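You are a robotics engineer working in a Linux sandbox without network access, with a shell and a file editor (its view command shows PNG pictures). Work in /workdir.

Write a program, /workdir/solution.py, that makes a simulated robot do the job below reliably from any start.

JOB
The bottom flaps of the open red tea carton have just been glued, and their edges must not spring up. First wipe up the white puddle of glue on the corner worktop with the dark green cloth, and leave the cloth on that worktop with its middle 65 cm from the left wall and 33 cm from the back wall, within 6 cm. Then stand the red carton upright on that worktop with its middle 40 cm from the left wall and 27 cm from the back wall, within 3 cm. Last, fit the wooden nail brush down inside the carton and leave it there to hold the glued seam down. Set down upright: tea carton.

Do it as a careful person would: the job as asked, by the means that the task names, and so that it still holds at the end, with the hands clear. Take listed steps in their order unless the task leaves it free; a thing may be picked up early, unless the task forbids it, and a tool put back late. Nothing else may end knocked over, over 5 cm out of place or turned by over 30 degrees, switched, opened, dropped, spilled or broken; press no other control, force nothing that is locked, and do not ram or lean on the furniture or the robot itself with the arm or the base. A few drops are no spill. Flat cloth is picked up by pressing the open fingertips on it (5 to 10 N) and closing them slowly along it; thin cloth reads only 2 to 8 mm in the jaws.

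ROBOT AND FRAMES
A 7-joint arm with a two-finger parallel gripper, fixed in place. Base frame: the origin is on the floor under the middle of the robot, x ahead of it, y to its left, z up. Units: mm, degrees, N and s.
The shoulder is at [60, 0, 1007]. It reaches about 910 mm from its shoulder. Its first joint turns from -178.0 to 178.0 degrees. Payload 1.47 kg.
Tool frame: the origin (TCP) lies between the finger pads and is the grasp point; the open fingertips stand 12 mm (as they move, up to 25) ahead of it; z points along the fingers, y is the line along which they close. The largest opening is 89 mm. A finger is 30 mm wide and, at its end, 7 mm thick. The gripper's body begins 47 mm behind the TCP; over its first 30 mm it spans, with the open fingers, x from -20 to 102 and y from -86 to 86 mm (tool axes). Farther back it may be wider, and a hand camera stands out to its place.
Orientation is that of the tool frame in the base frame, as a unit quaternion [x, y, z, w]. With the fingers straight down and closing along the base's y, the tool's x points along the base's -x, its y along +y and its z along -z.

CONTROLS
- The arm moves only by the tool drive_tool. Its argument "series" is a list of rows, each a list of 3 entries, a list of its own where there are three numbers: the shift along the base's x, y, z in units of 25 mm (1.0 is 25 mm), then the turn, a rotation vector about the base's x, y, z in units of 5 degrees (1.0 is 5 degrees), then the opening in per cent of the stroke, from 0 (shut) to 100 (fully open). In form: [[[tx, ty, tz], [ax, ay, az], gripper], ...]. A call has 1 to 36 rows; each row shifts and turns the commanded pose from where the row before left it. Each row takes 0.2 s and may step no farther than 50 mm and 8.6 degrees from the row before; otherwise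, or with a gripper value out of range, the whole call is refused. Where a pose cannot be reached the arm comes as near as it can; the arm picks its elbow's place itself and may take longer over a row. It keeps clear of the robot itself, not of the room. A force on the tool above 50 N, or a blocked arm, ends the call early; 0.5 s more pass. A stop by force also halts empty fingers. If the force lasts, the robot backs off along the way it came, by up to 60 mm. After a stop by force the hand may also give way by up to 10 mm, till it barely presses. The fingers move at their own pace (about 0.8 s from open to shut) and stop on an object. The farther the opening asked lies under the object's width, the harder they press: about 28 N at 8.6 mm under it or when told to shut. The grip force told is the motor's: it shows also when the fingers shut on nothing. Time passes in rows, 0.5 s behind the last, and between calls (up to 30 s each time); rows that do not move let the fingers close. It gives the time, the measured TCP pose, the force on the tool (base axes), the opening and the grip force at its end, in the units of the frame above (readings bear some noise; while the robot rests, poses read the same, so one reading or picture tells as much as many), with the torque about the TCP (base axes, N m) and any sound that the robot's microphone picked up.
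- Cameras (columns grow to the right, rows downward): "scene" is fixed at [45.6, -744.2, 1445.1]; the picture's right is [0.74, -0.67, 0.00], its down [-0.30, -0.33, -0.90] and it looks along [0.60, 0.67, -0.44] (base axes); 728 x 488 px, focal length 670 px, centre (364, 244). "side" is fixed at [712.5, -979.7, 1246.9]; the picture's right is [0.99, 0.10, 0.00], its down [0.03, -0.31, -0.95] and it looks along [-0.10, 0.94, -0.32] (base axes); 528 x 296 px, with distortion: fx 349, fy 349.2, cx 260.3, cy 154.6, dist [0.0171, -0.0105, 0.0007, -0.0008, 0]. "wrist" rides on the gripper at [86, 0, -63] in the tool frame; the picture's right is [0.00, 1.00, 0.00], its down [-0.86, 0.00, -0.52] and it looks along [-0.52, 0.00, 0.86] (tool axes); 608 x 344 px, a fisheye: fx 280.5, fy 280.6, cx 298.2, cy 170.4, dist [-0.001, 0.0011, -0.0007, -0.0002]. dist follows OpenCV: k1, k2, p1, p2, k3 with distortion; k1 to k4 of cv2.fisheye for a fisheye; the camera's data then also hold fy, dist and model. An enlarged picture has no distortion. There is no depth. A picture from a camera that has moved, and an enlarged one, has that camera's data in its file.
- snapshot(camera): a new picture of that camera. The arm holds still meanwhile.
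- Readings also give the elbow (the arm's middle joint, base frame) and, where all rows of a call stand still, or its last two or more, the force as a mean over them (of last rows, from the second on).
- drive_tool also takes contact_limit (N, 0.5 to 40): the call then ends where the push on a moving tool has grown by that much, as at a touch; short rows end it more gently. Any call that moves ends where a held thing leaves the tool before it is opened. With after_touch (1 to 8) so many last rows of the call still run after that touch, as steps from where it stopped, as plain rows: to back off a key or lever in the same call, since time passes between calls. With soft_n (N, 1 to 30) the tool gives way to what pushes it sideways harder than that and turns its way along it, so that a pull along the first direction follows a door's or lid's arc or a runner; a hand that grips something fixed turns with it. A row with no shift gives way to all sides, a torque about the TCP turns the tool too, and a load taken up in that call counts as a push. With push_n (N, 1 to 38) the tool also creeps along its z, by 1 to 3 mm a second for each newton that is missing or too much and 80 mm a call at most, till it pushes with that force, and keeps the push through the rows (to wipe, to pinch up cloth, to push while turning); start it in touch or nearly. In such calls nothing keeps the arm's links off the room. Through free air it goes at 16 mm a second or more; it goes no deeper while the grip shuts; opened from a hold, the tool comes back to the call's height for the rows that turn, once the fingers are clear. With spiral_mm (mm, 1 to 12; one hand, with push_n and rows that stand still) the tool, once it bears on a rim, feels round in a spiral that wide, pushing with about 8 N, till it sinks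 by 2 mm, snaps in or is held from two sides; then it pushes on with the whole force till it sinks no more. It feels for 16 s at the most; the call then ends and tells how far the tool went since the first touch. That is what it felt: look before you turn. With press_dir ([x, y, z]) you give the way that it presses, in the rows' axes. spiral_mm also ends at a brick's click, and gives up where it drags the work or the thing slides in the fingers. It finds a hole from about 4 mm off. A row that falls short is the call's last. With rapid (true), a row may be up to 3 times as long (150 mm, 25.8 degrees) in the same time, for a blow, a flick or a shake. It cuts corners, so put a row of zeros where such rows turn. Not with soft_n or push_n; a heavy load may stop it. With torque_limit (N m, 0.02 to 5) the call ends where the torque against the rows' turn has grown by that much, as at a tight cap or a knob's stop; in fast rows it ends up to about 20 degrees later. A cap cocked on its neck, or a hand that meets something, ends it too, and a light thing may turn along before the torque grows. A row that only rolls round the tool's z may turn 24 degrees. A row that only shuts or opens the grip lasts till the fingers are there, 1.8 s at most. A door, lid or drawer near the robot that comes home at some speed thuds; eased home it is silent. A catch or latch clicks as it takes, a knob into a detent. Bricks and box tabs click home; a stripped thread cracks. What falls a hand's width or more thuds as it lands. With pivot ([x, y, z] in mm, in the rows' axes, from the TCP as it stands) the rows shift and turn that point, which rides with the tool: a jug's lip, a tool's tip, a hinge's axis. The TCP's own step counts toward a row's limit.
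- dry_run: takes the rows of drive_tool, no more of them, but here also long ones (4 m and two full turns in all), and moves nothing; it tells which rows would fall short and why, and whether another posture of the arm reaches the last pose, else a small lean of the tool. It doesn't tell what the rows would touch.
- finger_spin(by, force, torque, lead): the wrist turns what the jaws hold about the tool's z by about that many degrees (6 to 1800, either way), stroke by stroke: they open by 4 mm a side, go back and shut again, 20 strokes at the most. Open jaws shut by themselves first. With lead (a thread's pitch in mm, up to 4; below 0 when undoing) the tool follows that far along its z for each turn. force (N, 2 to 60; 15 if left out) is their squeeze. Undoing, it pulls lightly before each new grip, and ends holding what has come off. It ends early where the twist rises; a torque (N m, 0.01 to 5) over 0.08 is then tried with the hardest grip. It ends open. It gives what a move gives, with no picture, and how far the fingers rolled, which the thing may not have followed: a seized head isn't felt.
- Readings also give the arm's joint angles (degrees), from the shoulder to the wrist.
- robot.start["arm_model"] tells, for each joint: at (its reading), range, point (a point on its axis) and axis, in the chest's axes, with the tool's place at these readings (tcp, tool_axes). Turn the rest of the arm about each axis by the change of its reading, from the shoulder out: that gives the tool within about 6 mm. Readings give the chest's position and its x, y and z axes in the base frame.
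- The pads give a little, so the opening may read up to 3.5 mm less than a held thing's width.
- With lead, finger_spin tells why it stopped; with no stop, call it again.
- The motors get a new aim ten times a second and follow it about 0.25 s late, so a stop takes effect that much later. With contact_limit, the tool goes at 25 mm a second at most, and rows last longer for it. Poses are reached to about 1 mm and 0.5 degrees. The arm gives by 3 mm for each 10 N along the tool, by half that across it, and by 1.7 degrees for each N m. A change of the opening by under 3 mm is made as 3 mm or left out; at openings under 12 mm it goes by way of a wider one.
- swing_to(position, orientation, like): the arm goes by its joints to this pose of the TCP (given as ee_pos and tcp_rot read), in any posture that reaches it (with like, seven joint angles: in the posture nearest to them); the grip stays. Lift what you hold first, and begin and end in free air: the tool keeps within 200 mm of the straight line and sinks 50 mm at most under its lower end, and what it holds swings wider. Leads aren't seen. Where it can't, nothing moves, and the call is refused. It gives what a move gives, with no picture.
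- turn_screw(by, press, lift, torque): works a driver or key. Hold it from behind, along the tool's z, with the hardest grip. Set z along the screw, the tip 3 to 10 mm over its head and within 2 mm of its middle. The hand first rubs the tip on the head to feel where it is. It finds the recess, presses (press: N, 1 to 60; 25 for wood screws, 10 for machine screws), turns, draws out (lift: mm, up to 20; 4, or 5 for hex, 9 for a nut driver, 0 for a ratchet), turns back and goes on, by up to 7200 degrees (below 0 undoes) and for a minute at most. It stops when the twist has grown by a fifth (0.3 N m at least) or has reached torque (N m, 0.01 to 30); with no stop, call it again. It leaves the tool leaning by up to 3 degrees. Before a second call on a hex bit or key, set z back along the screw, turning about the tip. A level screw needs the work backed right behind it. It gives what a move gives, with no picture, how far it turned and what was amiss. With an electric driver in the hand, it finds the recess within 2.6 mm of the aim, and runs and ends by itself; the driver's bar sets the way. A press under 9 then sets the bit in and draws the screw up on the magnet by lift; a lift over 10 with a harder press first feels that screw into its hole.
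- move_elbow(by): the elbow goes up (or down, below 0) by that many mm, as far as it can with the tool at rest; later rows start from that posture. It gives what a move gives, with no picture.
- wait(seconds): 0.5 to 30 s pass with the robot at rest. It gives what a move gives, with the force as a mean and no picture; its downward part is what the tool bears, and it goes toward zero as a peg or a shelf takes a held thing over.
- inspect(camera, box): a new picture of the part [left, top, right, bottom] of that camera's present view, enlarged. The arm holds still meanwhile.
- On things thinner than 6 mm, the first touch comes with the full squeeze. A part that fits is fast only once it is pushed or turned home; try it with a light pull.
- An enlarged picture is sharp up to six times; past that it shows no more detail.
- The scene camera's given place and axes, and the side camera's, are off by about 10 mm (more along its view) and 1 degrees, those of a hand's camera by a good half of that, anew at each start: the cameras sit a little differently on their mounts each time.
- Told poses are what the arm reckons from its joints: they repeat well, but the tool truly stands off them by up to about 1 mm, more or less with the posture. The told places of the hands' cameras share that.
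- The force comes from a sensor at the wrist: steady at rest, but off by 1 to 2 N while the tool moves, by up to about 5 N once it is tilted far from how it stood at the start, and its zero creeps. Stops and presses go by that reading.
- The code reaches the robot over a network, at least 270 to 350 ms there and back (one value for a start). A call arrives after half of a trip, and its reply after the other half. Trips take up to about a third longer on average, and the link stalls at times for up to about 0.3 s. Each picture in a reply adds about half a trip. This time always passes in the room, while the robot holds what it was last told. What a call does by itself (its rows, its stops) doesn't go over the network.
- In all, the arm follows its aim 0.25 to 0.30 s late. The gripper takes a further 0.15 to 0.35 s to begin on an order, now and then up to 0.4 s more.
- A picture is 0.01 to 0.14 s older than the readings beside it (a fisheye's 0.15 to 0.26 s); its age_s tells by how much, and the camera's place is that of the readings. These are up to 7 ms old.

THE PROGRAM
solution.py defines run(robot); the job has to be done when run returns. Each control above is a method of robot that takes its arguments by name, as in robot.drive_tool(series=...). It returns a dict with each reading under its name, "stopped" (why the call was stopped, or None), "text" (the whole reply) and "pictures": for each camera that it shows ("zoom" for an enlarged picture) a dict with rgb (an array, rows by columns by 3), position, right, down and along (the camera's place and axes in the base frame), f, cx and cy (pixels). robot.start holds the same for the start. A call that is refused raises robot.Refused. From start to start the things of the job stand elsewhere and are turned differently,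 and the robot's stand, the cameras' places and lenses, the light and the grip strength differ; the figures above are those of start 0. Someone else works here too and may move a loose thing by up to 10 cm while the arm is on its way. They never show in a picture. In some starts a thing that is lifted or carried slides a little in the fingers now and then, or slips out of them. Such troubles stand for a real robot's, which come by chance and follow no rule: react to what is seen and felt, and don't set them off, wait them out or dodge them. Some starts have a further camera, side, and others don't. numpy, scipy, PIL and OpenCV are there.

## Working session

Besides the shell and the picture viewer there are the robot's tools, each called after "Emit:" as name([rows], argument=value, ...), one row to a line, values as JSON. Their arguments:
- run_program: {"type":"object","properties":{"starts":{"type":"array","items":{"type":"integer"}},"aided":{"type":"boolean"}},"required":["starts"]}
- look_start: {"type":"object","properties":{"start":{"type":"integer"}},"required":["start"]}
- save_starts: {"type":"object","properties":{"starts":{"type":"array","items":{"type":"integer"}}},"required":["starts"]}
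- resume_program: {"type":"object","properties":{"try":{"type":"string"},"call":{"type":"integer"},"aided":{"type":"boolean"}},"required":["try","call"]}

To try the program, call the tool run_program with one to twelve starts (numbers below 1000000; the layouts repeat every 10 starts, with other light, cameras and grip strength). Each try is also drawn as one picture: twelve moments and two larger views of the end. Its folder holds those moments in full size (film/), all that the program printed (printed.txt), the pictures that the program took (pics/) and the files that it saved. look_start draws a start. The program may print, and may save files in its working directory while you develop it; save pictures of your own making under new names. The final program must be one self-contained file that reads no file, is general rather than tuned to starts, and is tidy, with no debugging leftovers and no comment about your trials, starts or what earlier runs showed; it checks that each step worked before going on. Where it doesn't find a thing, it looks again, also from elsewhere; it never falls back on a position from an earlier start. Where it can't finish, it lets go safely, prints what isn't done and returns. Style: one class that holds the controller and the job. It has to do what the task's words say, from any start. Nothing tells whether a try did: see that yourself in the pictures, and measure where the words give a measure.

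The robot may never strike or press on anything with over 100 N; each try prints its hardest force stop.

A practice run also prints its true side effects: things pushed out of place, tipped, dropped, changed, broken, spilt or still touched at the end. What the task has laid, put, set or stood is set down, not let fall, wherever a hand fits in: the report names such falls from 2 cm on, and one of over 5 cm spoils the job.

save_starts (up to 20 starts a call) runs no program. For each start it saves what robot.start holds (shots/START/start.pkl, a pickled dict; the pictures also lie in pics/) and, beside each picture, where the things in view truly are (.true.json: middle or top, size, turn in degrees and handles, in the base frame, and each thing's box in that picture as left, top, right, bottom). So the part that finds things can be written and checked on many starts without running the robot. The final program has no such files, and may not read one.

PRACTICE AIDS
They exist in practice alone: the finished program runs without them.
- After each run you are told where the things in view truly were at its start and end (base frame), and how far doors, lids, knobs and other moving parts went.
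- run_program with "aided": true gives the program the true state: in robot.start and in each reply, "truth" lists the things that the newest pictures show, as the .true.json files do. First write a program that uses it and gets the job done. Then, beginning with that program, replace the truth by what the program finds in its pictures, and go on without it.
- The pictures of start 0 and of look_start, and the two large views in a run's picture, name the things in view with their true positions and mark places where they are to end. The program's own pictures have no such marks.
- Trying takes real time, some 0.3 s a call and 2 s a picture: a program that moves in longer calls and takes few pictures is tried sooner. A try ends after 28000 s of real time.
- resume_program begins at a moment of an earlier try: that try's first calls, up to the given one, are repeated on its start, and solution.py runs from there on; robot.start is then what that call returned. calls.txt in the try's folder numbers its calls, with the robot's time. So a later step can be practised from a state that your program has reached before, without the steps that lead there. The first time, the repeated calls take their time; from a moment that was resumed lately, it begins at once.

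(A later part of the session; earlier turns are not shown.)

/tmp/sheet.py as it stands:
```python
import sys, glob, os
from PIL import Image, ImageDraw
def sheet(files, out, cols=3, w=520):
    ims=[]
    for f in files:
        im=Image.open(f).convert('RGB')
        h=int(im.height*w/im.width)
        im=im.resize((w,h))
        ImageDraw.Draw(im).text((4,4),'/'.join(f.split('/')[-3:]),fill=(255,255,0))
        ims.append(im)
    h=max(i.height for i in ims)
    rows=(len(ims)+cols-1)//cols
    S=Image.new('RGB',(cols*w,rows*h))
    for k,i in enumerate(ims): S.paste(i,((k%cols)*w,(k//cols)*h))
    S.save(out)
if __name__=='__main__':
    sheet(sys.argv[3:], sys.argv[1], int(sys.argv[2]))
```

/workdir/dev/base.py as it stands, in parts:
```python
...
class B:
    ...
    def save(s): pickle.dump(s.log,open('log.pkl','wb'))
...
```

View /tmp/s4053.png

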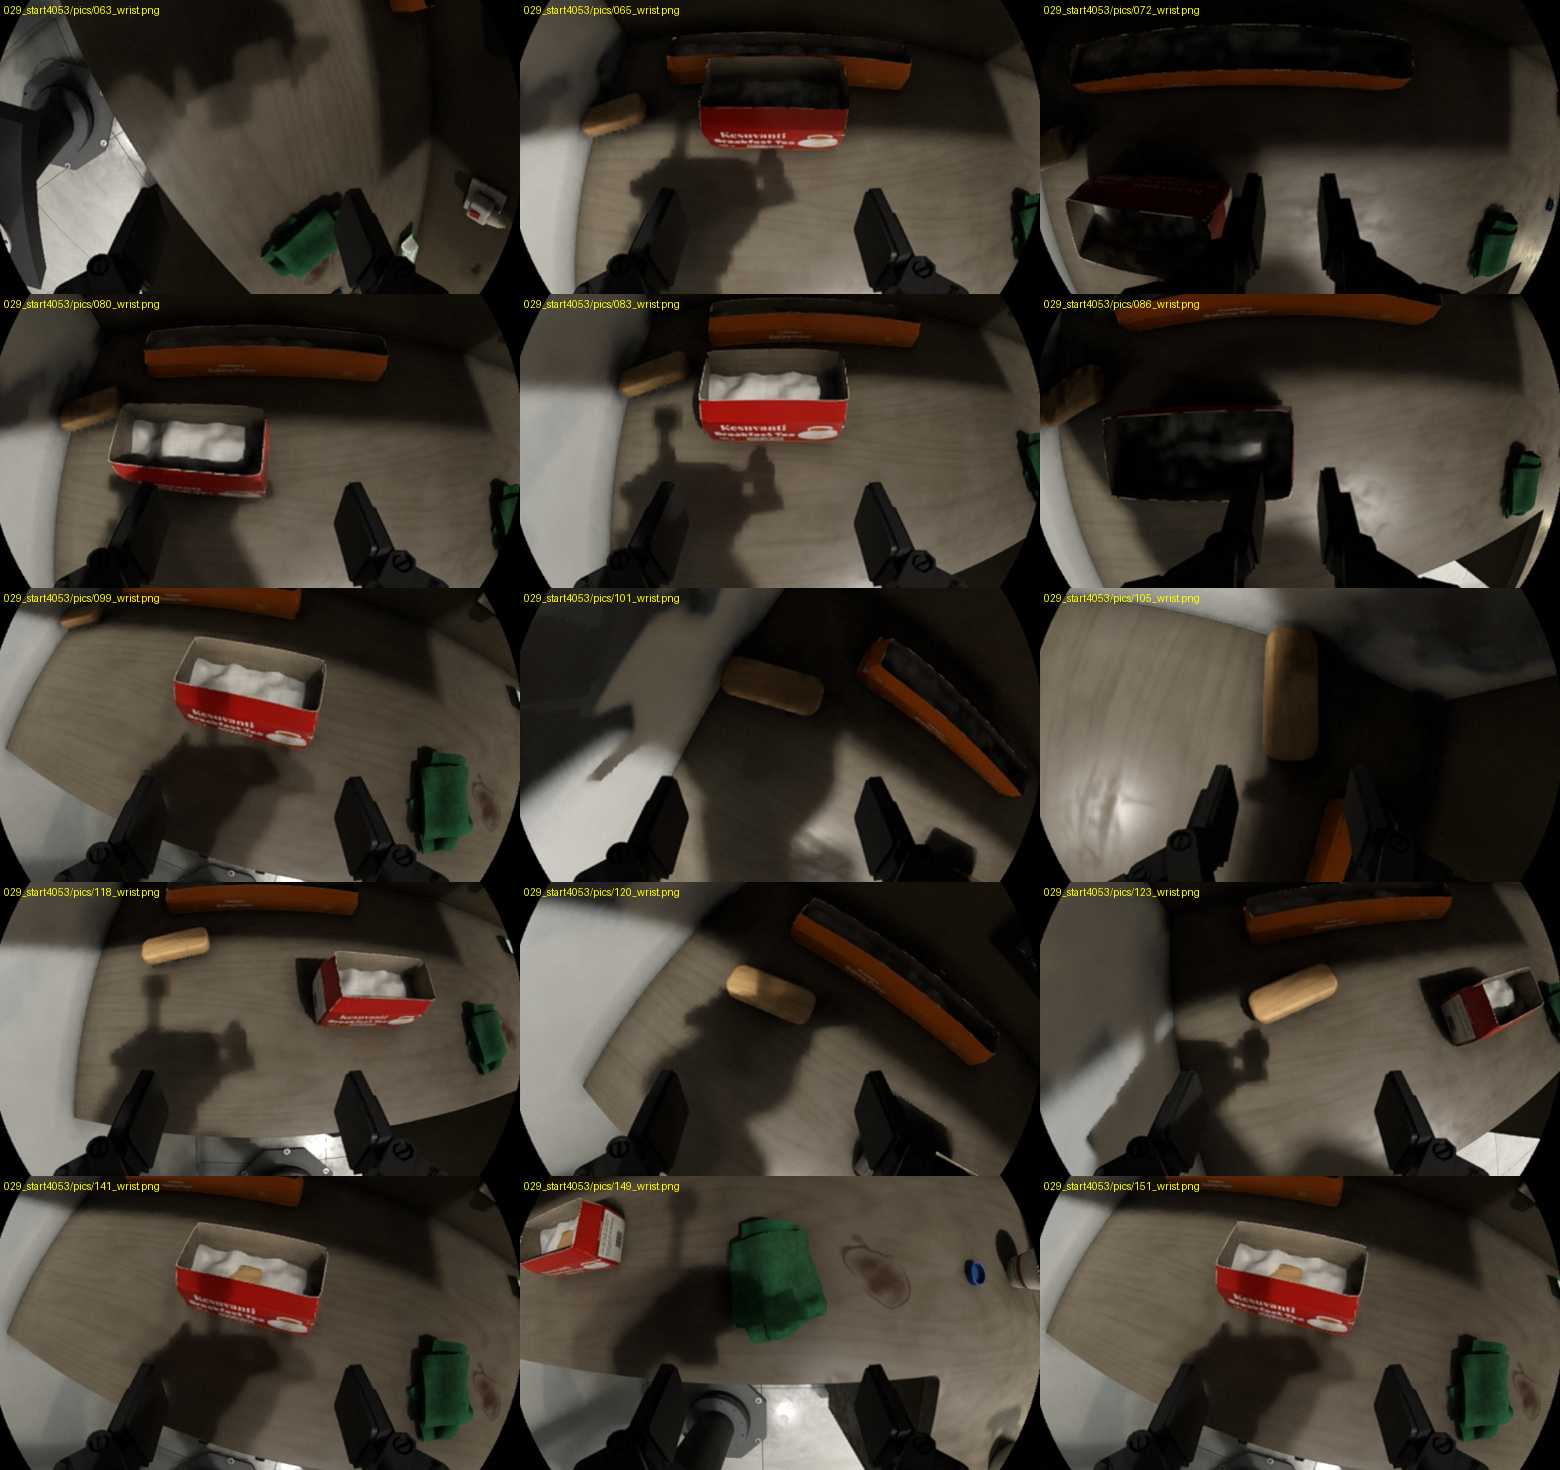

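View /tmp/s5054.png

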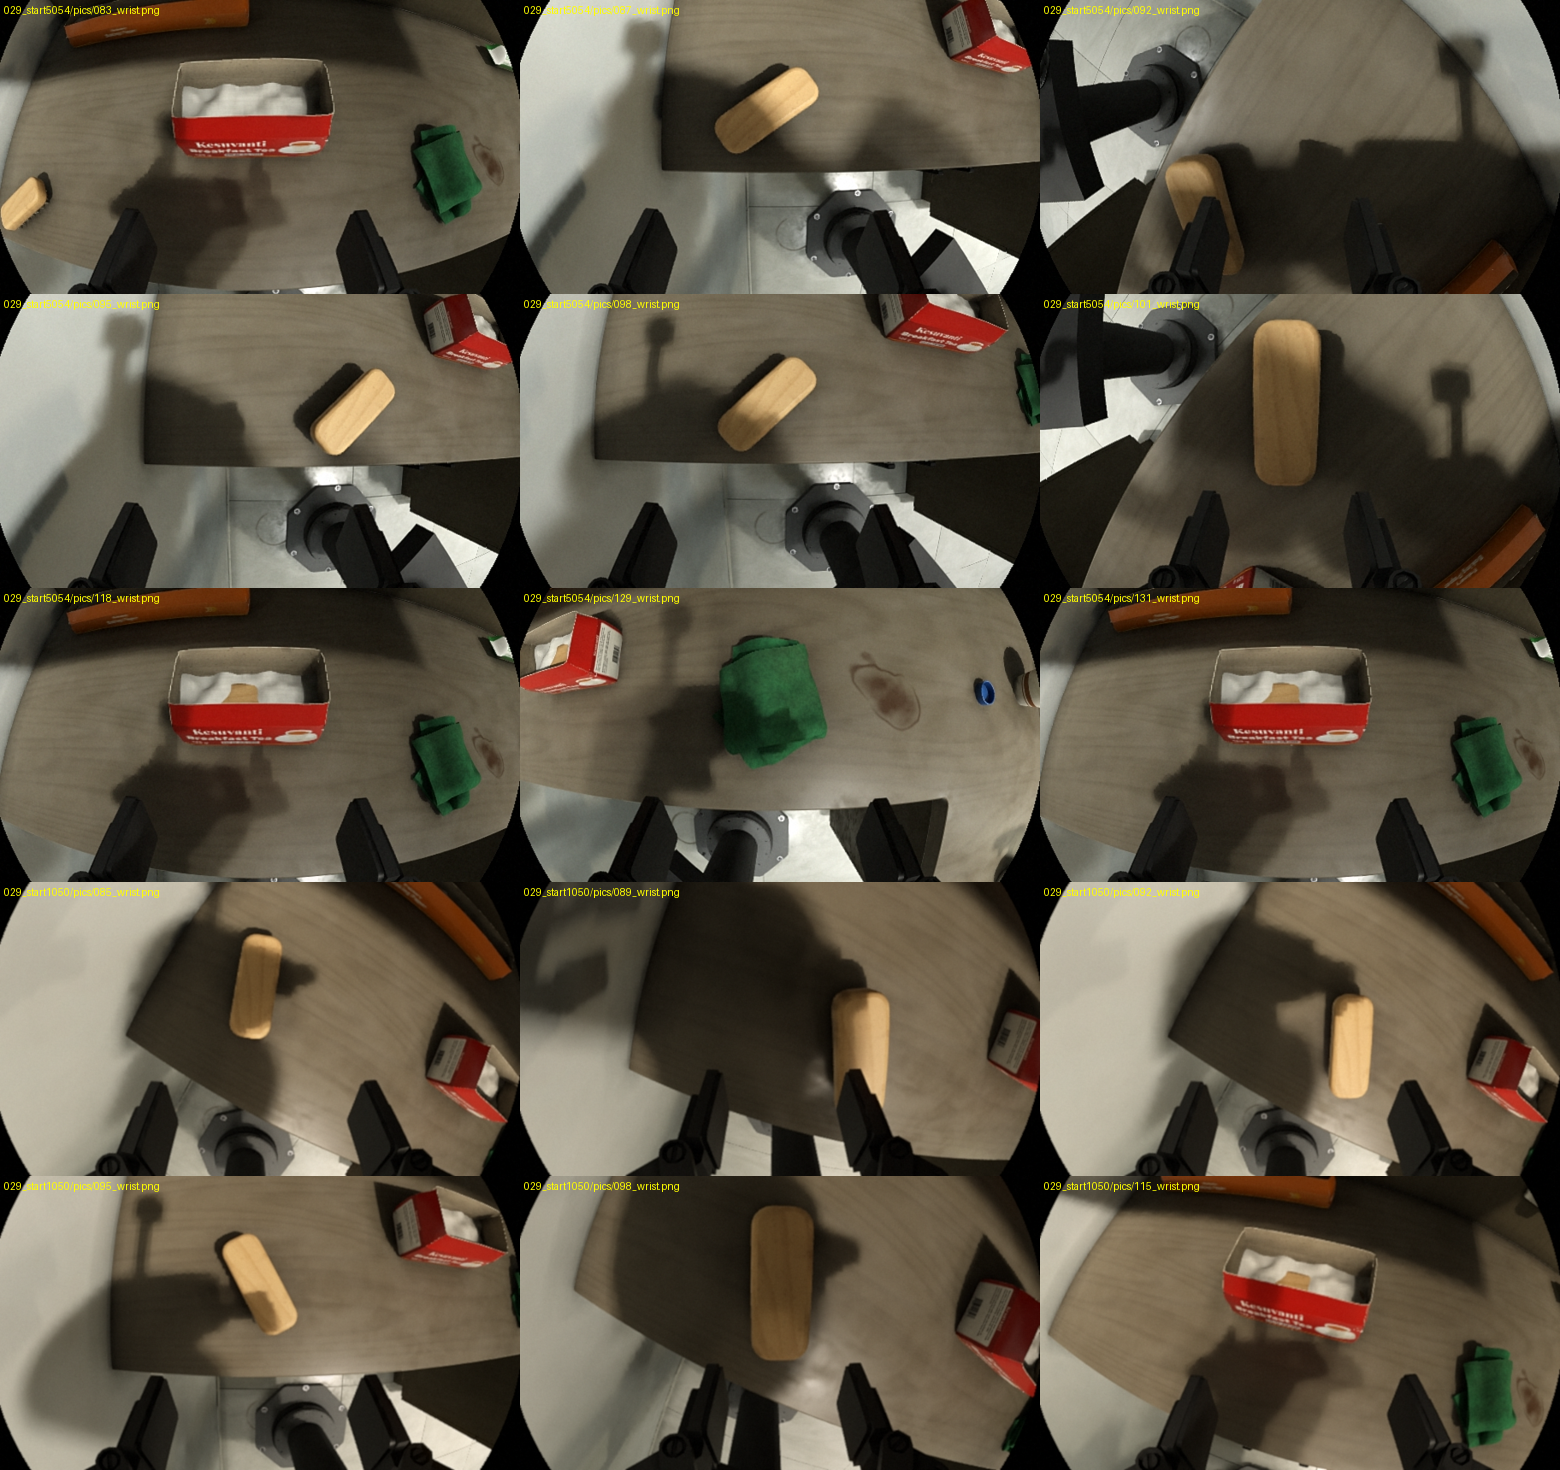

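View /tmp/s2051.png

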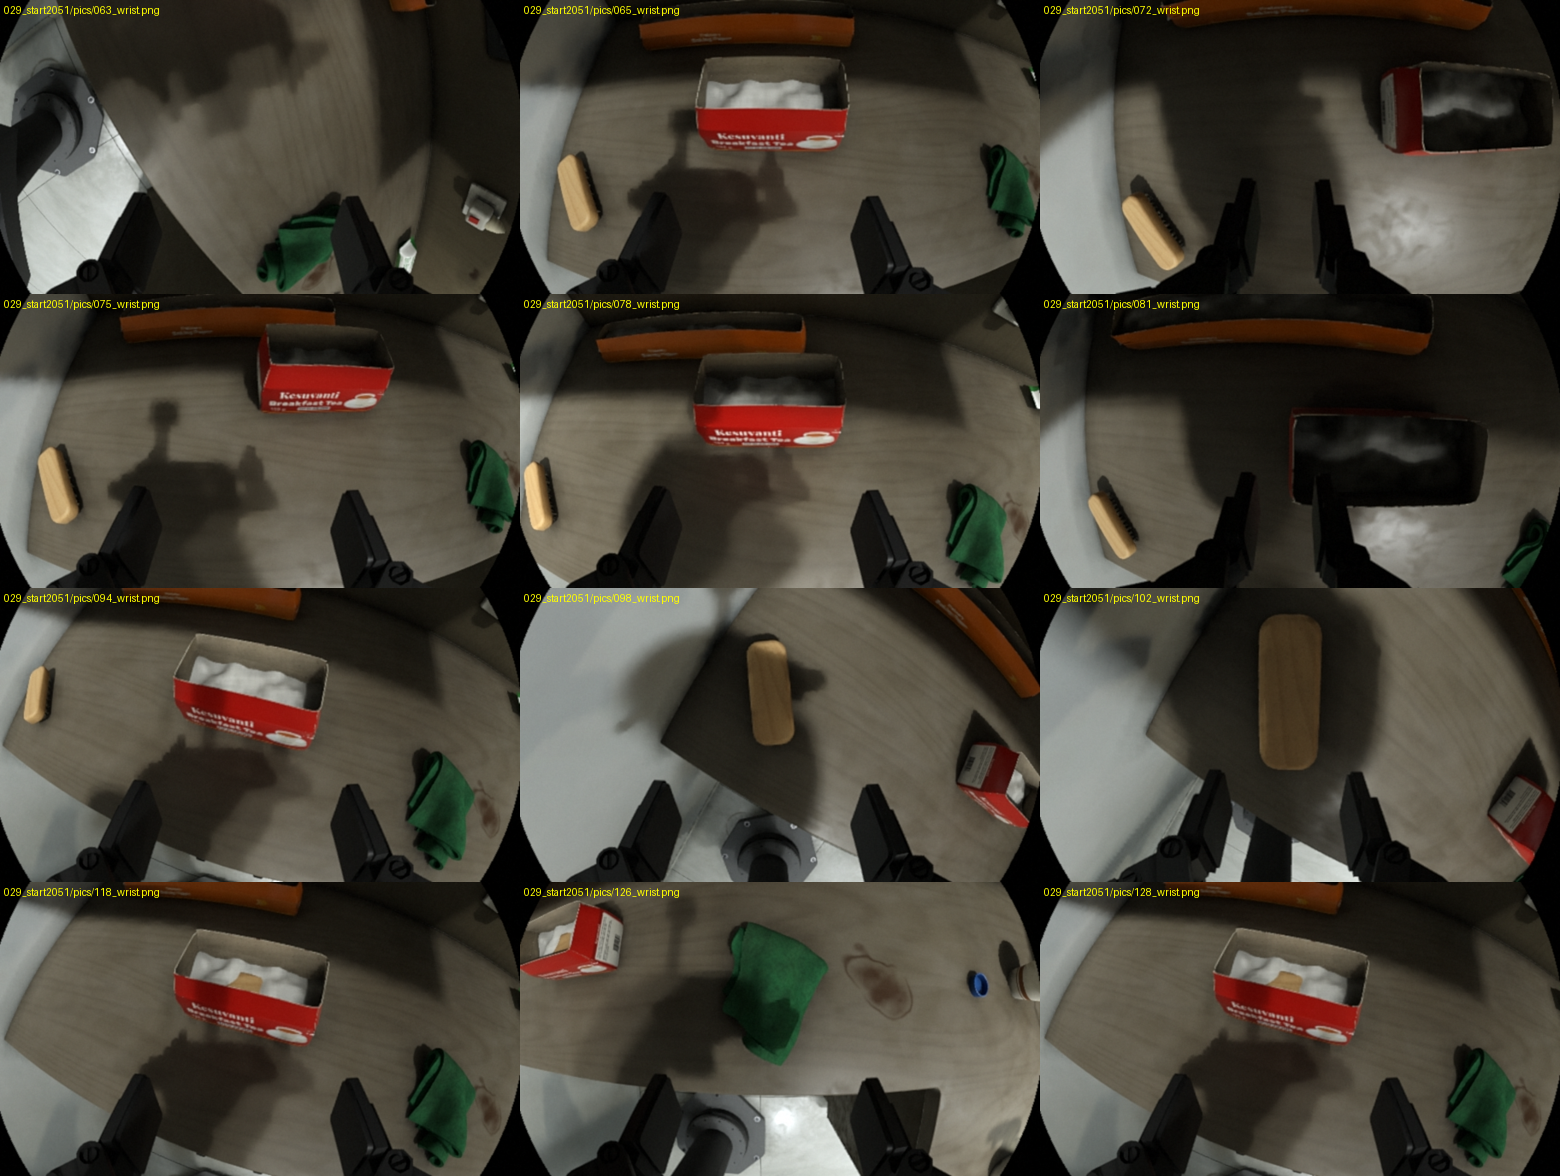

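```bash
cd /workdir && cat > /tmp/glue_sheet.py <<'EOF'
import sys, glob, os
sys.path.insert(0,'/tmp')
from PIL import Image, ImageDraw
runs=sorted(glob.glob('runs/%s_start*'%sys.argv[1]), key=lambda d:int(d.split('start')[1])%10)
W,H=390,300
S=Image.new('RGB',(4*W,((len(runs)+1)//2)*H))
for k,d in enumerate(runs):
    fs=sorted(glob.glob(d+'/film/*.png'))
    for j,f in enumerate((fs[0],fs[-1])):
        im=Image.open(f).convert('RGB')
        import numpy as np
        a=np.asarray(Image.open(fs[-1]).convert('RGB')).astype(int)
        red=(a[...,0]>2.2*a[...,1]+10)&(a[...,0]>2.2*a[...,2]+10)&(a[...,0]>70)&(a[...,1]<50)
        ys,xs=np.nonzero(red)
        cx,cy=(np.median(xs),np.median(ys)) if len(xs) else (320,200)
        c=im.crop((int(cx-130),int(cy-85),int(cx+130),int(cy+115))).resize((W,H),Image.LANCZOS)
        ImageDraw.Draw(c).text((4,4),d.split('/')[-1]+(' end' if j else ' begin'),fill=(255,255,0))
        S.paste(c,(((k%2)*2+j)*W,(k//2)*H))
S.save(sys.argv[2])
EOF
python3 /tmp/glue_sheet.py 029 /tmp/glue029.png
python3 - <<'EOF'
import sys,glob
sys.path.insert(0,'/tmp')
from sheet import sheet
fs=[]
for d in sorted(glob.glob('/workdir/runs/029_start*'), key=lambda d:int(d.split('start')[1])%10):
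    p=sorted(glob.glob(d+'/pics/*_wrist.png'))
    n=[int(f.split('/')[-1][:3]) for f in p]
    i=max(range(1,len(n)),key=lambda i:(n[i]-n[i-1]) if n[i]<70 else 0)
    fs+= [p[i+1],p[i+2]]
sheet(fs,'/tmp/gluecheck029.png',4,400)
EOF
```

```text
(no output)
```

View /tmp/glue029.png

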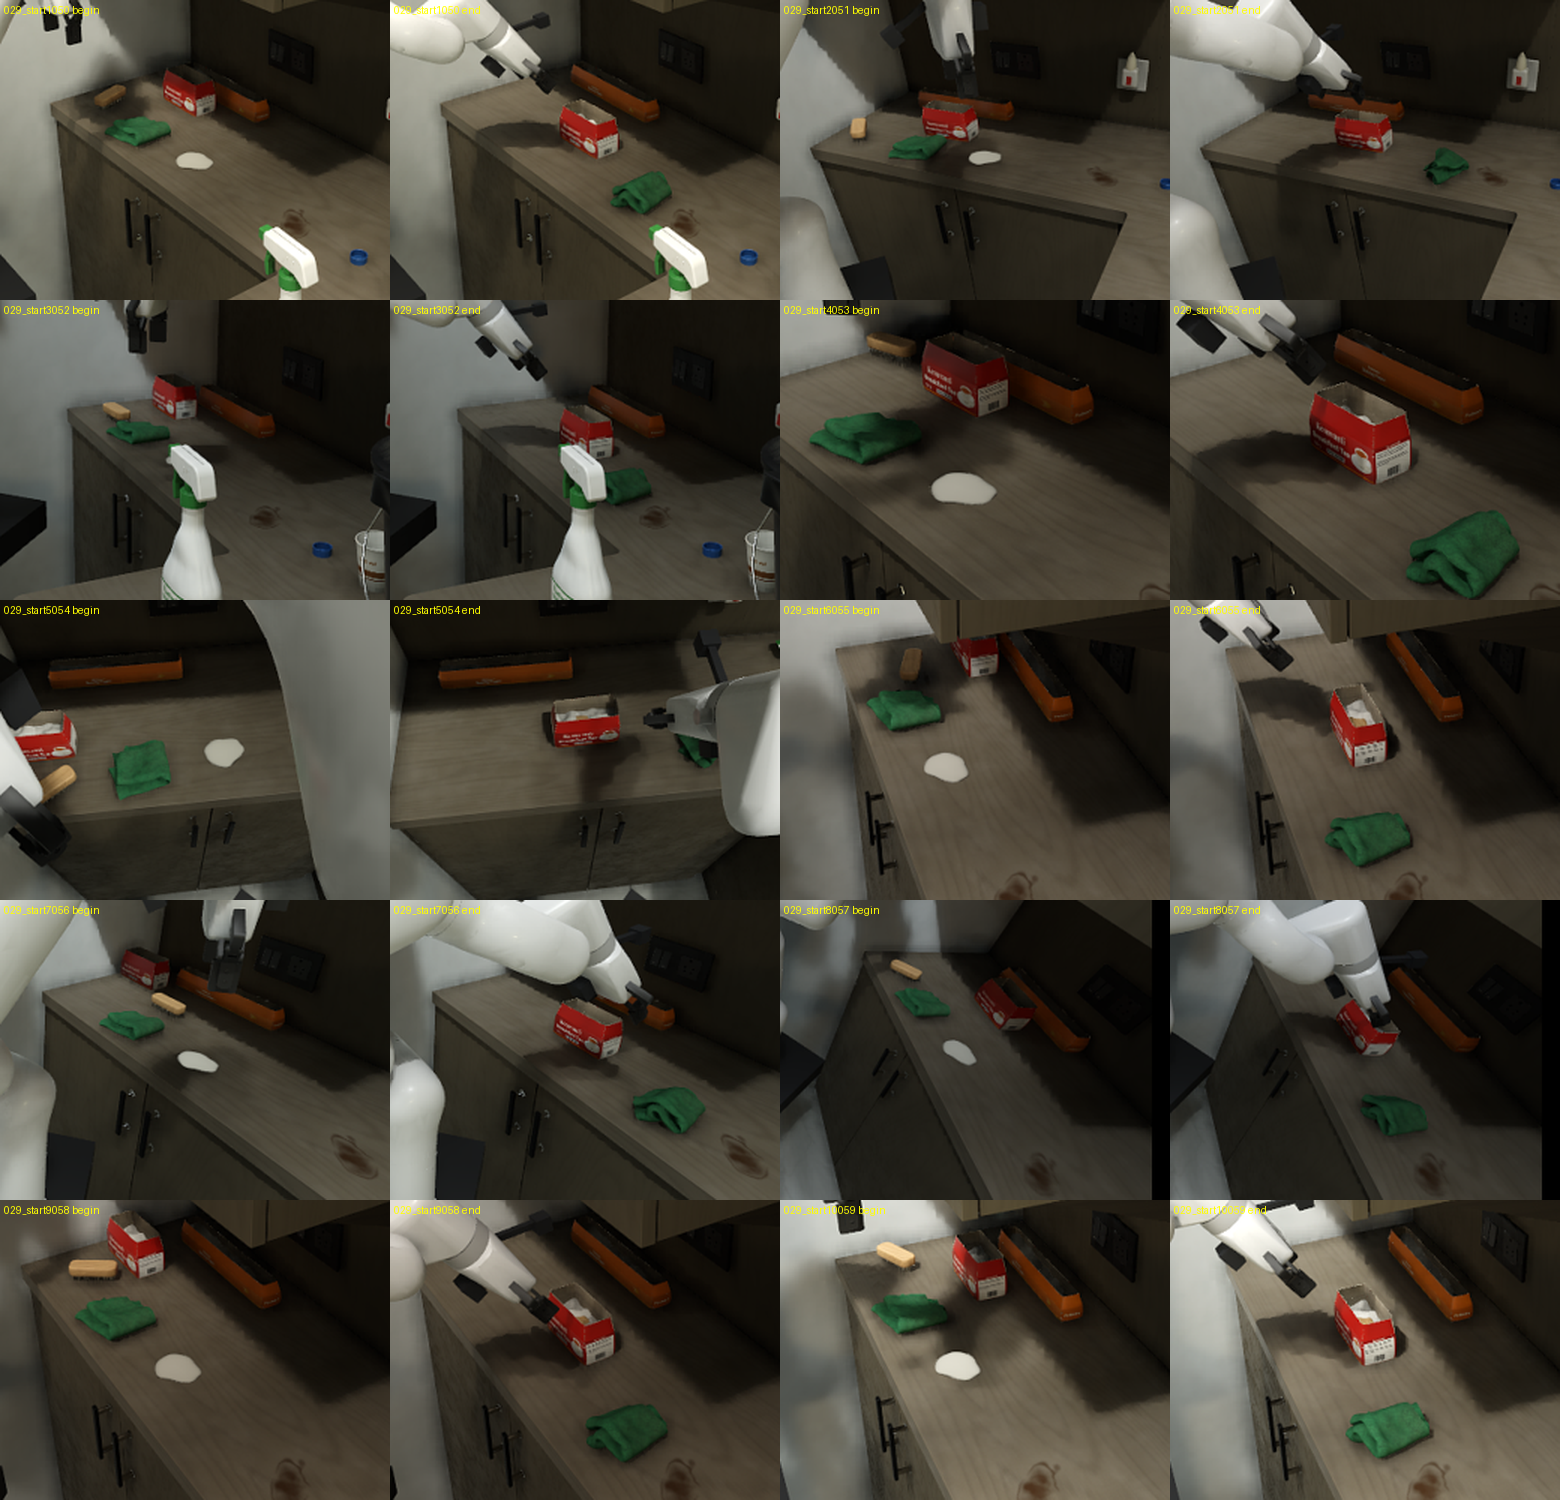

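View /tmp/gluecheck029.png

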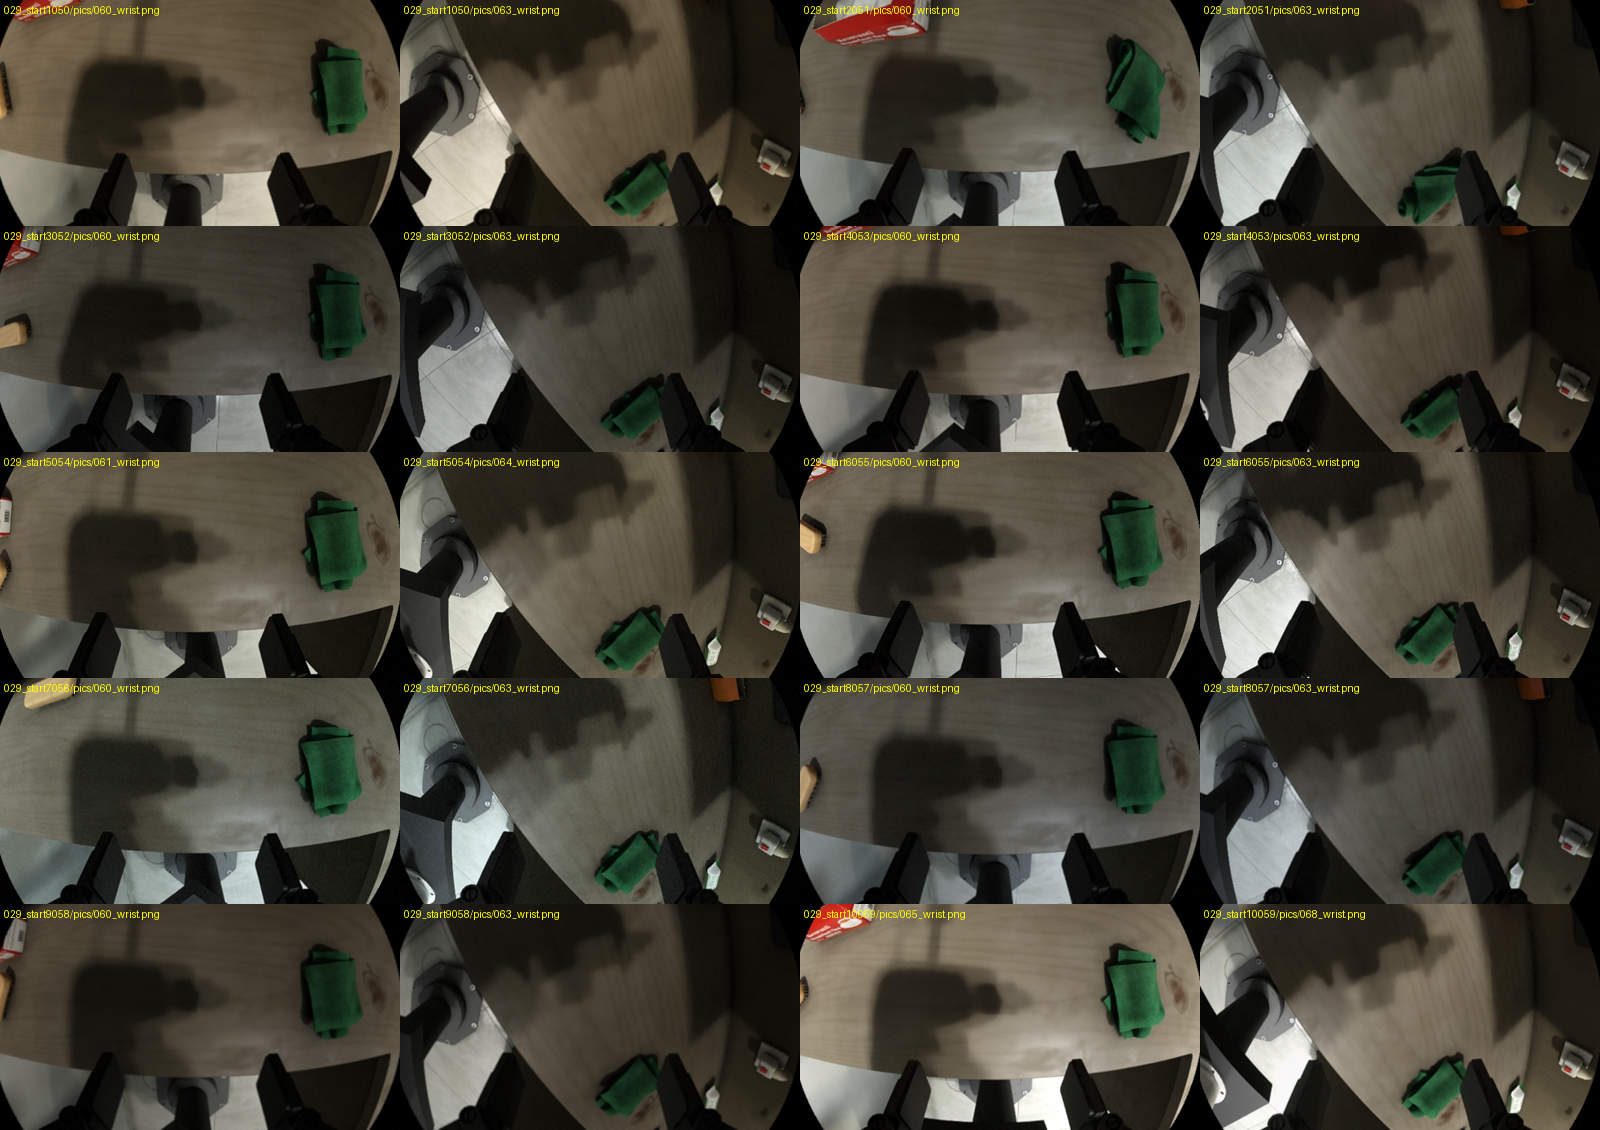

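Emit:
run_program(starts=[123460,234571,345682,456793,567804,678915,789026,890137,901248,112359])

```text
start 123460: the program ran to its end; ended at 257 s after 91 calls; force stops 0; side effects: none; picture: runs/030_start123460/film.png
truly, at the start (base frame, mm): dark green cloth middle [552.0, 113.0, 863.0], its own corners [[598.0, 173.0, 855.0], [588.0, 162.0, 861.0], [612.0, 145.0, 855.0], [555.0, 180.0, 864.0]], 29% lying open; corner worktop top [675.0, -35.0, 850.0], turned -90.0 degrees; tea box middle [735.0, 176.0, 889.0], turned -90.0 degrees; nail brush middle [583.0, 296.0, 867.0], turned 21.0 degrees
truly, at the end (base frame, mm): dark green cloth middle [574.0, -257.0, 869.0], its own corners [[622.0, -242.0, 853.0], [604.0, -205.0, 853.0], [628.0, -219.0, 858.0], [559.0, -197.0, 855.0]], 23% lying open; corner worktop top [675.0, -35.0, 850.0], turned -90.0 degrees; tea box middle [634.0, -6.0, 889.0], turned -90.0 degrees; nail brush middle [639.0, -5.0, 870.0], turned 94.0 degrees; right black switch middle [889.0, 13.0, 999.0], turned to -6.0 degrees (shut -6.0, open 6.0); left black switch middle [889.0, 37.0, 999.0], turned to -6.0 degrees (shut -6.0, open 6.0); baking paper box middle [820.0, 150.0, 874.0], turned -90.0 degrees
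truly, parts that move: right black switch turns from -6 (shut) to 6 (open) degrees: -6 at the start, -6 to -6 on the way, -6 at the end; left black switch turns from -6 (shut) to 6 (open) degrees: -6 at the start, -6 to -6 on the way, -6 at the end; night light switch turns from -8 (shut) to 8 (open) degrees: -8 at the start, -8 to -8 on the way, -8 at the end
The job is done.

start 234571: the program ran to its end; ended at 254 s after 92 calls; force stops 0; side effects: none; picture: runs/030_start234571/film.png
truly, at the start (base frame, mm): dark green cloth middle [311.0, 470.0, 863.0], its own corners [[300.0, 545.0, 855.0], [301.0, 531.0, 861.0], [330.0, 536.0, 855.0], [265.0, 520.0, 864.0]], 29% lying open; corner worktop top [502.0, 453.0, 850.0], turned -45.0 degrees; tea box middle [410.0, 536.0, 889.0], turned -45.0 degrees; nail brush middle [179.0, 630.0, 867.0], turned -99.0 degrees
truly, at the end (base frame, mm): dark green cloth middle [592.0, 228.0, 869.0], its own corners [[549.0, 235.0, 853.0], [543.0, 245.0, 853.0], [554.0, 261.0, 853.0], [535.0, 215.0, 854.0]], 23% lying open; corner worktop top [502.0, 453.0, 850.0], turned -45.0 degrees; tea box middle [453.0, 445.0, 889.0], turned -45.0 degrees; nail brush middle [468.0, 433.0, 870.0], turned -45.0 degrees; right black switch middle [619.0, 638.0, 999.0], turned to -6.0 degrees (shut -6.0, open 6.0); left black switch middle [602.0, 655.0, 999.0], turned to -6.0 degrees (shut -6.0, open 6.0); baking paper box middle [486.0, 674.0, 874.0], turned -45.0 degrees
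truly, parts that move: right black switch turns from -6 (shut) to 6 (open) degrees: -6 at the start, -6 to -6 on the way, -6 at the end; left black switch turns from -6 (shut) to 6 (open) degrees: -6 at the start, -6 to -6 on the way, -6 at the end; night light switch turns from -8 (shut) to 8 (open) degrees: -8 at the start, -8 to -8 on the way, -8 at the end
The job is done.

start 345682: the program ran to its end; ended at 258 s after 89 calls; force stops 0; side effects: none; picture: runs/030_start345682/film.png
truly, at the start (base frame, mm): dark green cloth middle [311.0, 400.0, 863.0], its own corners [[300.0, 474.0, 855.0], [301.0, 460.0, 861.0], [330.0, 465.0, 855.0], [265.0, 449.0, 864.0]], 29% lying open; corner worktop top [502.0, 382.0, 850.0], turned -45.0 degrees; tea box middle [311.0, 624.0, 889.0], turned -45.0 degrees; nail brush middle [208.0, 496.0, 867.0], turned 141.0 degrees
truly, at the end (base frame, mm): dark green cloth middle [587.0, 157.0, 868.0], its own corners [[614.0, 200.0, 853.0], [569.0, 217.0, 853.0], [597.0, 222.0, 856.0], [531.0, 189.0, 855.0]], 25% lying open; corner worktop top [502.0, 382.0, 850.0], turned -45.0 degrees; tea box middle [450.0, 374.0, 889.0], turned -44.0 degrees; nail brush middle [439.0, 381.0, 870.0], turned 130.0 degrees; right black switch middle [619.0, 567.0, 999.0], turned to -6.0 degrees (shut -6.0, open 6.0); left black switch middle [602.0, 584.0, 999.0], turned to -6.0 degrees (shut -6.0, open 6.0); baking paper box middle [468.0, 621.0, 874.0], turned -45.0 degrees
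truly, parts that move: right black switch turns from -6 (shut) to 6 (open) degrees: -6 at the start, -6 to -6 on the way, -6 at the end; left black switch turns from -6 (shut) to 6 (open) degrees: -6 at the start, -6 to -6 on the way, -6 at the end; night light switch turns from -8 (shut) to 8 (open) degrees: -8 at the start, -8 to -8 on the way, -8 at the end
The job is done.

start 456793: the program ran to its end; ended at 259 s after 92 calls; force stops 0; side effects: none; picture: runs/030_start456793/film.png
truly, at the start (base frame, mm): dark green cloth middle [275.0, 435.0, 863.0], its own corners [[265.0, 510.0, 855.0], [266.0, 495.0, 861.0], [295.0, 500.0, 855.0], [230.0, 485.0, 864.0]], 29% lying open; corner worktop top [467.0, 417.0, 850.0], turned -45.0 degrees; tea box middle [385.0, 591.0, 889.0], turned -45.0 degrees; nail brush middle [241.0, 735.0, 867.0], turned -31.0 degrees
truly, at the end (base frame, mm): dark green cloth middle [553.0, 191.0, 869.0], its own corners [[578.0, 240.0, 853.0], [543.0, 248.0, 857.0], [569.0, 255.0, 867.0], [505.0, 228.0, 854.0]], 23% lying open; corner worktop top [467.0, 417.0, 850.0], turned -45.0 degrees; tea box middle [412.0, 411.0, 889.0], turned -44.0 degrees; nail brush middle [411.0, 404.0, 870.0], turned -47.0 degrees; right black switch middle [584.0, 603.0, 999.0], turned to -6.0 degrees (shut -6.0, open 6.0); left black switch middle [567.0, 620.0, 999.0], turned to -6.0 degrees (shut -6.0, open 6.0); baking paper box middle [455.0, 634.0, 874.0], turned -45.0 degrees
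truly, parts that move: right black switch turns from -6 (shut) to 6 (open) degrees: -6 at the start, -6 to -6 on the way, -6 at the end; left black switch turns from -6 (shut) to 6 (open) degrees: -6 at the start, -6 to -6 on the way, -6 at the end; night light switch turns from -8 (shut) to 8 (open) degrees: -8 at the start, -8 to -8 on the way, -8 at the end
The job is done.

start 567804: the program ran to its end; ended at 266 s after 94 calls; force stops 0; side effects: none; picture: runs/030_start567804/film.png
truly, at the start (base frame, mm): dark green cloth middle [204.0, 506.0, 863.0], its own corners [[194.0, 580.0, 855.0], [195.0, 566.0, 861.0], [224.0, 571.0, 855.0], [159.0, 555.0, 864.0]], 29% lying open; corner worktop top [396.0, 488.0, 850.0], turned -45.0 degrees; tea box middle [115.0, 706.0, 889.0], turned -45.0 degrees; nail brush middle [63.0, 610.0, 867.0], turned -10.0 degrees
truly, at the end (base frame, mm): dark green cloth middle [483.0, 264.0, 871.0], its own corners [[506.0, 312.0, 853.0], [477.0, 321.0, 861.0], [503.0, 326.0, 872.0], [445.0, 297.0, 854.0]], 21% lying open; corner worktop top [396.0, 488.0, 850.0], turned -45.0 degrees; tea box middle [343.0, 483.0, 889.0], turned -44.0 degrees; nail brush middle [357.0, 475.0, 870.0], turned -43.0 degrees; right black switch middle [513.0, 673.0, 999.0], turned to -6.0 degrees (shut -6.0, open 6.0); night light switch middle [757.0, 382.0, 996.0], turned to -8.0 degrees (shut -8.0, open 8.0); left black switch middle [496.0, 690.0, 999.0], turned to -6.0 degrees (shut -6.0, open 6.0); night light middle [777.0, 402.0, 1020.0], turned -45.0 degrees; bottle top middle [693.0, 85.0, 857.0], turned -45.0 degrees
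truly, parts that move: right black switch turns from -6 (shut) to 6 (open) degrees: -6 at the start, -6 to -6 on the way, -6 at the end; night light switch turns from -8 (shut) to 8 (open) degrees: -8 at the start, -8 to -8 on the way, -8 at the end; left black switch turns from -6 (shut) to 6 (open) degrees: -6 at the start, -6 to -6 on the way, -6 at the end
The job is done.

start 678915: the program ran to its end; ended at 276 s after 102 calls; force stops 0; side effects: none; picture: runs/030_start678915/film.png
truly, at the start (base frame, mm): dark green cloth middle [435.0, -275.0, 863.0], its own corners [[510.0, -265.0, 855.0], [495.0, -266.0, 861.0], [501.0, -295.0, 855.0], [485.0, -230.0, 864.0]], 29% lying open; corner worktop top [417.0, -467.0, 850.0], turned -135.0 degrees; tea box middle [673.0, -293.0, 889.0], turned -135.0 degrees; nail brush middle [562.0, -211.0, 867.0], turned 23.0 degrees; mug middle [406.0, -387.0, 1379.0], turned 105.0 degrees
truly, at the end (base frame, mm): dark green cloth middle [191.0, -555.0, 870.0], its own corners [[236.0, -573.0, 855.0], [248.0, -546.0, 857.0], [257.0, -570.0, 868.0], [224.0, -511.0, 854.0]], 22% lying open; corner worktop top [417.0, -467.0, 850.0], turned -135.0 degrees; tea box middle [411.0, -418.0, 889.0], turned -135.0 degrees; nail brush middle [406.0, -431.0, 870.0], turned 50.0 degrees; mug middle [406.0, -387.0, 1379.0], turned 105.0 degrees; baking paper box middle [658.0, -431.0, 874.0], turned -135.0 degrees; left black switch middle [620.0, -567.0, 999.0], turned to -6.0 degrees (shut -6.0, open 6.0); right black switch middle [603.0, -584.0, 999.0], turned to -6.0 degrees (shut -6.0, open 6.0)
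truly, parts that move: left black switch turns from -6 (shut) to 6 (open) degrees: -6 at the start, -6 to -6 on the way, -6 at the end; right black switch turns from -6 (shut) to 6 (open) degrees: -6 at the start, -6 to -6 on the way, -6 at the end; night light switch turns from -8 (shut) to 8 (open) degrees: -8 at the start, -8 to -8 on the way, -8 at the end
The job is done.

start 789026: the program ran to its end; ended at 267 s after 94 calls; force stops 0; side effects: none; picture: runs/030_start789026/film.png
truly, at the start (base frame, mm): dark green cloth middle [204.0, 506.0, 863.0], its own corners [[194.0, 580.0, 855.0], [195.0, 566.0, 861.0], [224.0, 571.0, 855.0], [159.0, 555.0, 864.0]], 29% lying open; corner worktop top [396.0, 488.0, 850.0], turned -45.0 degrees; tea box middle [213.0, 808.0, 889.0], turned -45.0 degrees; nail brush middle [282.0, 620.0, 867.0], turned -44.0 degrees
truly, at the end (base frame, mm): dark green cloth middle [483.0, 260.0, 869.0], its own corners [[510.0, 306.0, 853.0], [469.0, 319.0, 853.0], [496.0, 326.0, 860.0], [472.0, 285.0, 853.0]], 23% lying open; corner worktop top [396.0, 488.0, 850.0], turned -45.0 degrees; tea box middle [346.0, 478.0, 889.0], turned -45.0 degrees; nail brush middle [360.0, 465.0, 870.0], turned -46.0 degrees; night light switch middle [757.0, 382.0, 996.0], turned to -8.0 degrees (shut -8.0, open 8.0); right black switch middle [513.0, 673.0, 999.0], turned to -6.0 degrees (shut -6.0, open 6.0); left black switch middle [496.0, 690.0, 999.0], turned to -6.0 degrees (shut -6.0, open 6.0); night light middle [777.0, 402.0, 1020.0], turned -45.0 degrees; bottle top middle [693.0, 85.0, 857.0], turned -45.0 degrees
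truly, parts that move: night light switch turns from -8 (shut) to 8 (open) degrees: -8 at the start, -8 to -8 on the way, -8 at the end; right black switch turns from -6 (shut) to 6 (open) degrees: -6 at the start, -6 to -6 on the way, -6 at the end; left black switch turns from -6 (shut) to 6 (open) degrees: -6 at the start, -6 to -6 on the way, -6 at the end
The job is done.

start 890137: the program ran to its end; ended at 264 s after 94 calls; force stops 0; side effects: none; picture: runs/030_start890137/film.png
truly, at the start (base frame, mm): dark green cloth middle [275.0, 506.0, 863.0], its own corners [[265.0, 580.0, 855.0], [266.0, 566.0, 861.0], [295.0, 571.0, 855.0], [230.0, 555.0, 864.0]], 29% lying open; corner worktop top [467.0, 488.0, 850.0], turned -45.0 degrees; tea box middle [436.0, 634.0, 889.0], turned -45.0 degrees; nail brush middle [170.0, 610.0, 867.0], turned -3.0 degrees
truly, at the end (base frame, mm): dark green cloth middle [556.0, 259.0, 871.0], its own corners [[577.0, 304.0, 853.0], [547.0, 316.0, 858.0], [573.0, 323.0, 868.0], [513.0, 293.0, 855.0]], 22% lying open; corner worktop top [467.0, 488.0, 850.0], turned -45.0 degrees; tea box middle [425.0, 485.0, 889.0], turned -43.0 degrees; nail brush middle [440.0, 475.0, 870.0], turned -43.0 degrees; right black switch middle [584.0, 673.0, 999.0], turned to -6.0 degrees (shut -6.0, open 6.0); left black switch middle [567.0, 690.0, 999.0], turned to -6.0 degrees (shut -6.0, open 6.0); night light switch middle [828.0, 382.0, 996.0], turned to -8.0 degrees (shut -8.0, open 8.0); baking paper box middle [511.0, 723.0, 874.0], turned -45.0 degrees
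truly, parts that move: right black switch turns from -6 (shut) to 6 (open) degrees: -6 at the start, -6 to -6 on the way, -6 at the end; left black switch turns from -6 (shut) to 6 (open) degrees: -6 at the start, -6 to -6 on the way, -6 at the end; night light switch turns from -8 (shut) to 8 (open) degrees: -8 at the start, -8 to -8 on the way, -8 at the end
The job is done.

start 901248: the program ran to its end; ended at 279 s after 94 calls; force stops 0; side effects: none; picture: runs/030_start901248/film.png
truly, at the start (base frame, mm): dark green cloth middle [275.0, 506.0, 863.0], its own corners [[265.0, 581.0, 855.0], [265.0, 566.0, 861.0], [295.0, 571.0, 855.0], [230.0, 555.0, 864.0]], 29% lying open; corner worktop top [466.0, 488.0, 850.0], turned -45.0 degrees; tea box middle [238.0, 722.0, 889.0], turned -45.0 degrees; nail brush middle [179.0, 635.0, 867.0], turned -169.0 degrees
truly, at the end (base frame, mm): dark green cloth middle [549.0, 266.0, 869.0], its own corners [[573.0, 304.0, 855.0], [538.0, 324.0, 853.0], [564.0, 331.0, 859.0], [500.0, 302.0, 854.0]], 23% lying open; corner worktop top [466.0, 488.0, 850.0], turned -45.0 degrees; tea box middle [415.0, 483.0, 889.0], turned -45.0 degrees; nail brush middle [429.0, 472.0, 870.0], turned -44.0 degrees; right black switch middle [584.0, 673.0, 999.0], turned to -6.0 degrees (shut -6.0, open 6.0); left black switch middle [567.0, 690.0, 999.0], turned to -6.0 degrees (shut -6.0, open 6.0); baking paper box middle [431.0, 728.0, 874.0], turned -45.0 degrees; night light switch middle [827.0, 382.0, 996.0], turned to -8.0 degrees (shut -8.0, open 8.0)
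truly, parts that move: right black switch turns from -6 (shut) to 6 (open) degrees: -6 at the start, -6 to -6 on the way, -6 at the end; left black switch turns from -6 (shut) to 6 (open) degrees: -6 at the start, -6 to -6 on the way, -6 at the end; night light switch turns from -8 (shut) to 8 (open) degrees: -8 at the start, -8 to -8 on the way, -8 at the end
The job is done.

start 112359: the program ran to its end; ended at 265 s after 90 calls; force stops 0; side effects: none; picture: runs/030_start112359/film.png
truly, at the start (base frame, mm): dark green cloth middle [452.0, 163.0, 863.0], its own corners [[498.0, 223.0, 855.0], [488.0, 212.0, 861.0], [512.0, 195.0, 855.0], [455.0, 230.0, 864.0]], 29% lying open; corner worktop top [575.0, 15.0, 850.0], turned -90.0 degrees; tea box middle [613.0, 236.0, 889.0], turned -90.0 degrees; nail brush middle [481.0, 369.0, 867.0], turned 114.0 degrees
truly, at the end (base frame, mm): dark green cloth middle [477.0, -212.0, 870.0], its own corners [[527.0, -195.0, 853.0], [512.0, -167.0, 861.0], [534.0, -179.0, 872.0], [473.0, -159.0, 854.0]], 22% lying open; corner worktop top [575.0, 15.0, 850.0], turned -90.0 degrees; tea box middle [536.0, 45.0, 889.0], turned -90.0 degrees; nail brush middle [530.0, 29.0, 870.0], turned 81.0 degrees; right black switch middle [789.0, 63.0, 999.0], turned to -6.0 degrees (shut -6.0, open 6.0); left black switch middle [789.0, 87.0, 999.0], turned to -6.0 degrees (shut -6.0, open 6.0); baking paper box middle [720.0, 194.0, 874.0], turned -90.0 degrees
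truly, parts that move: night light switch turns from -8 (shut) to 8 (open) degrees: -8 at the start, -8 to -8 on the way, -8 at the end; right black switch turns from -6 (shut) to 6 (open) degrees: -6 at the start, -6 to -6 on the way, -6 at the end; left black switch turns from -6 (shut) to 6 (open) degrees: -6 at the start, -6 to -6 on the way, -6 at the end
The job is done.
```

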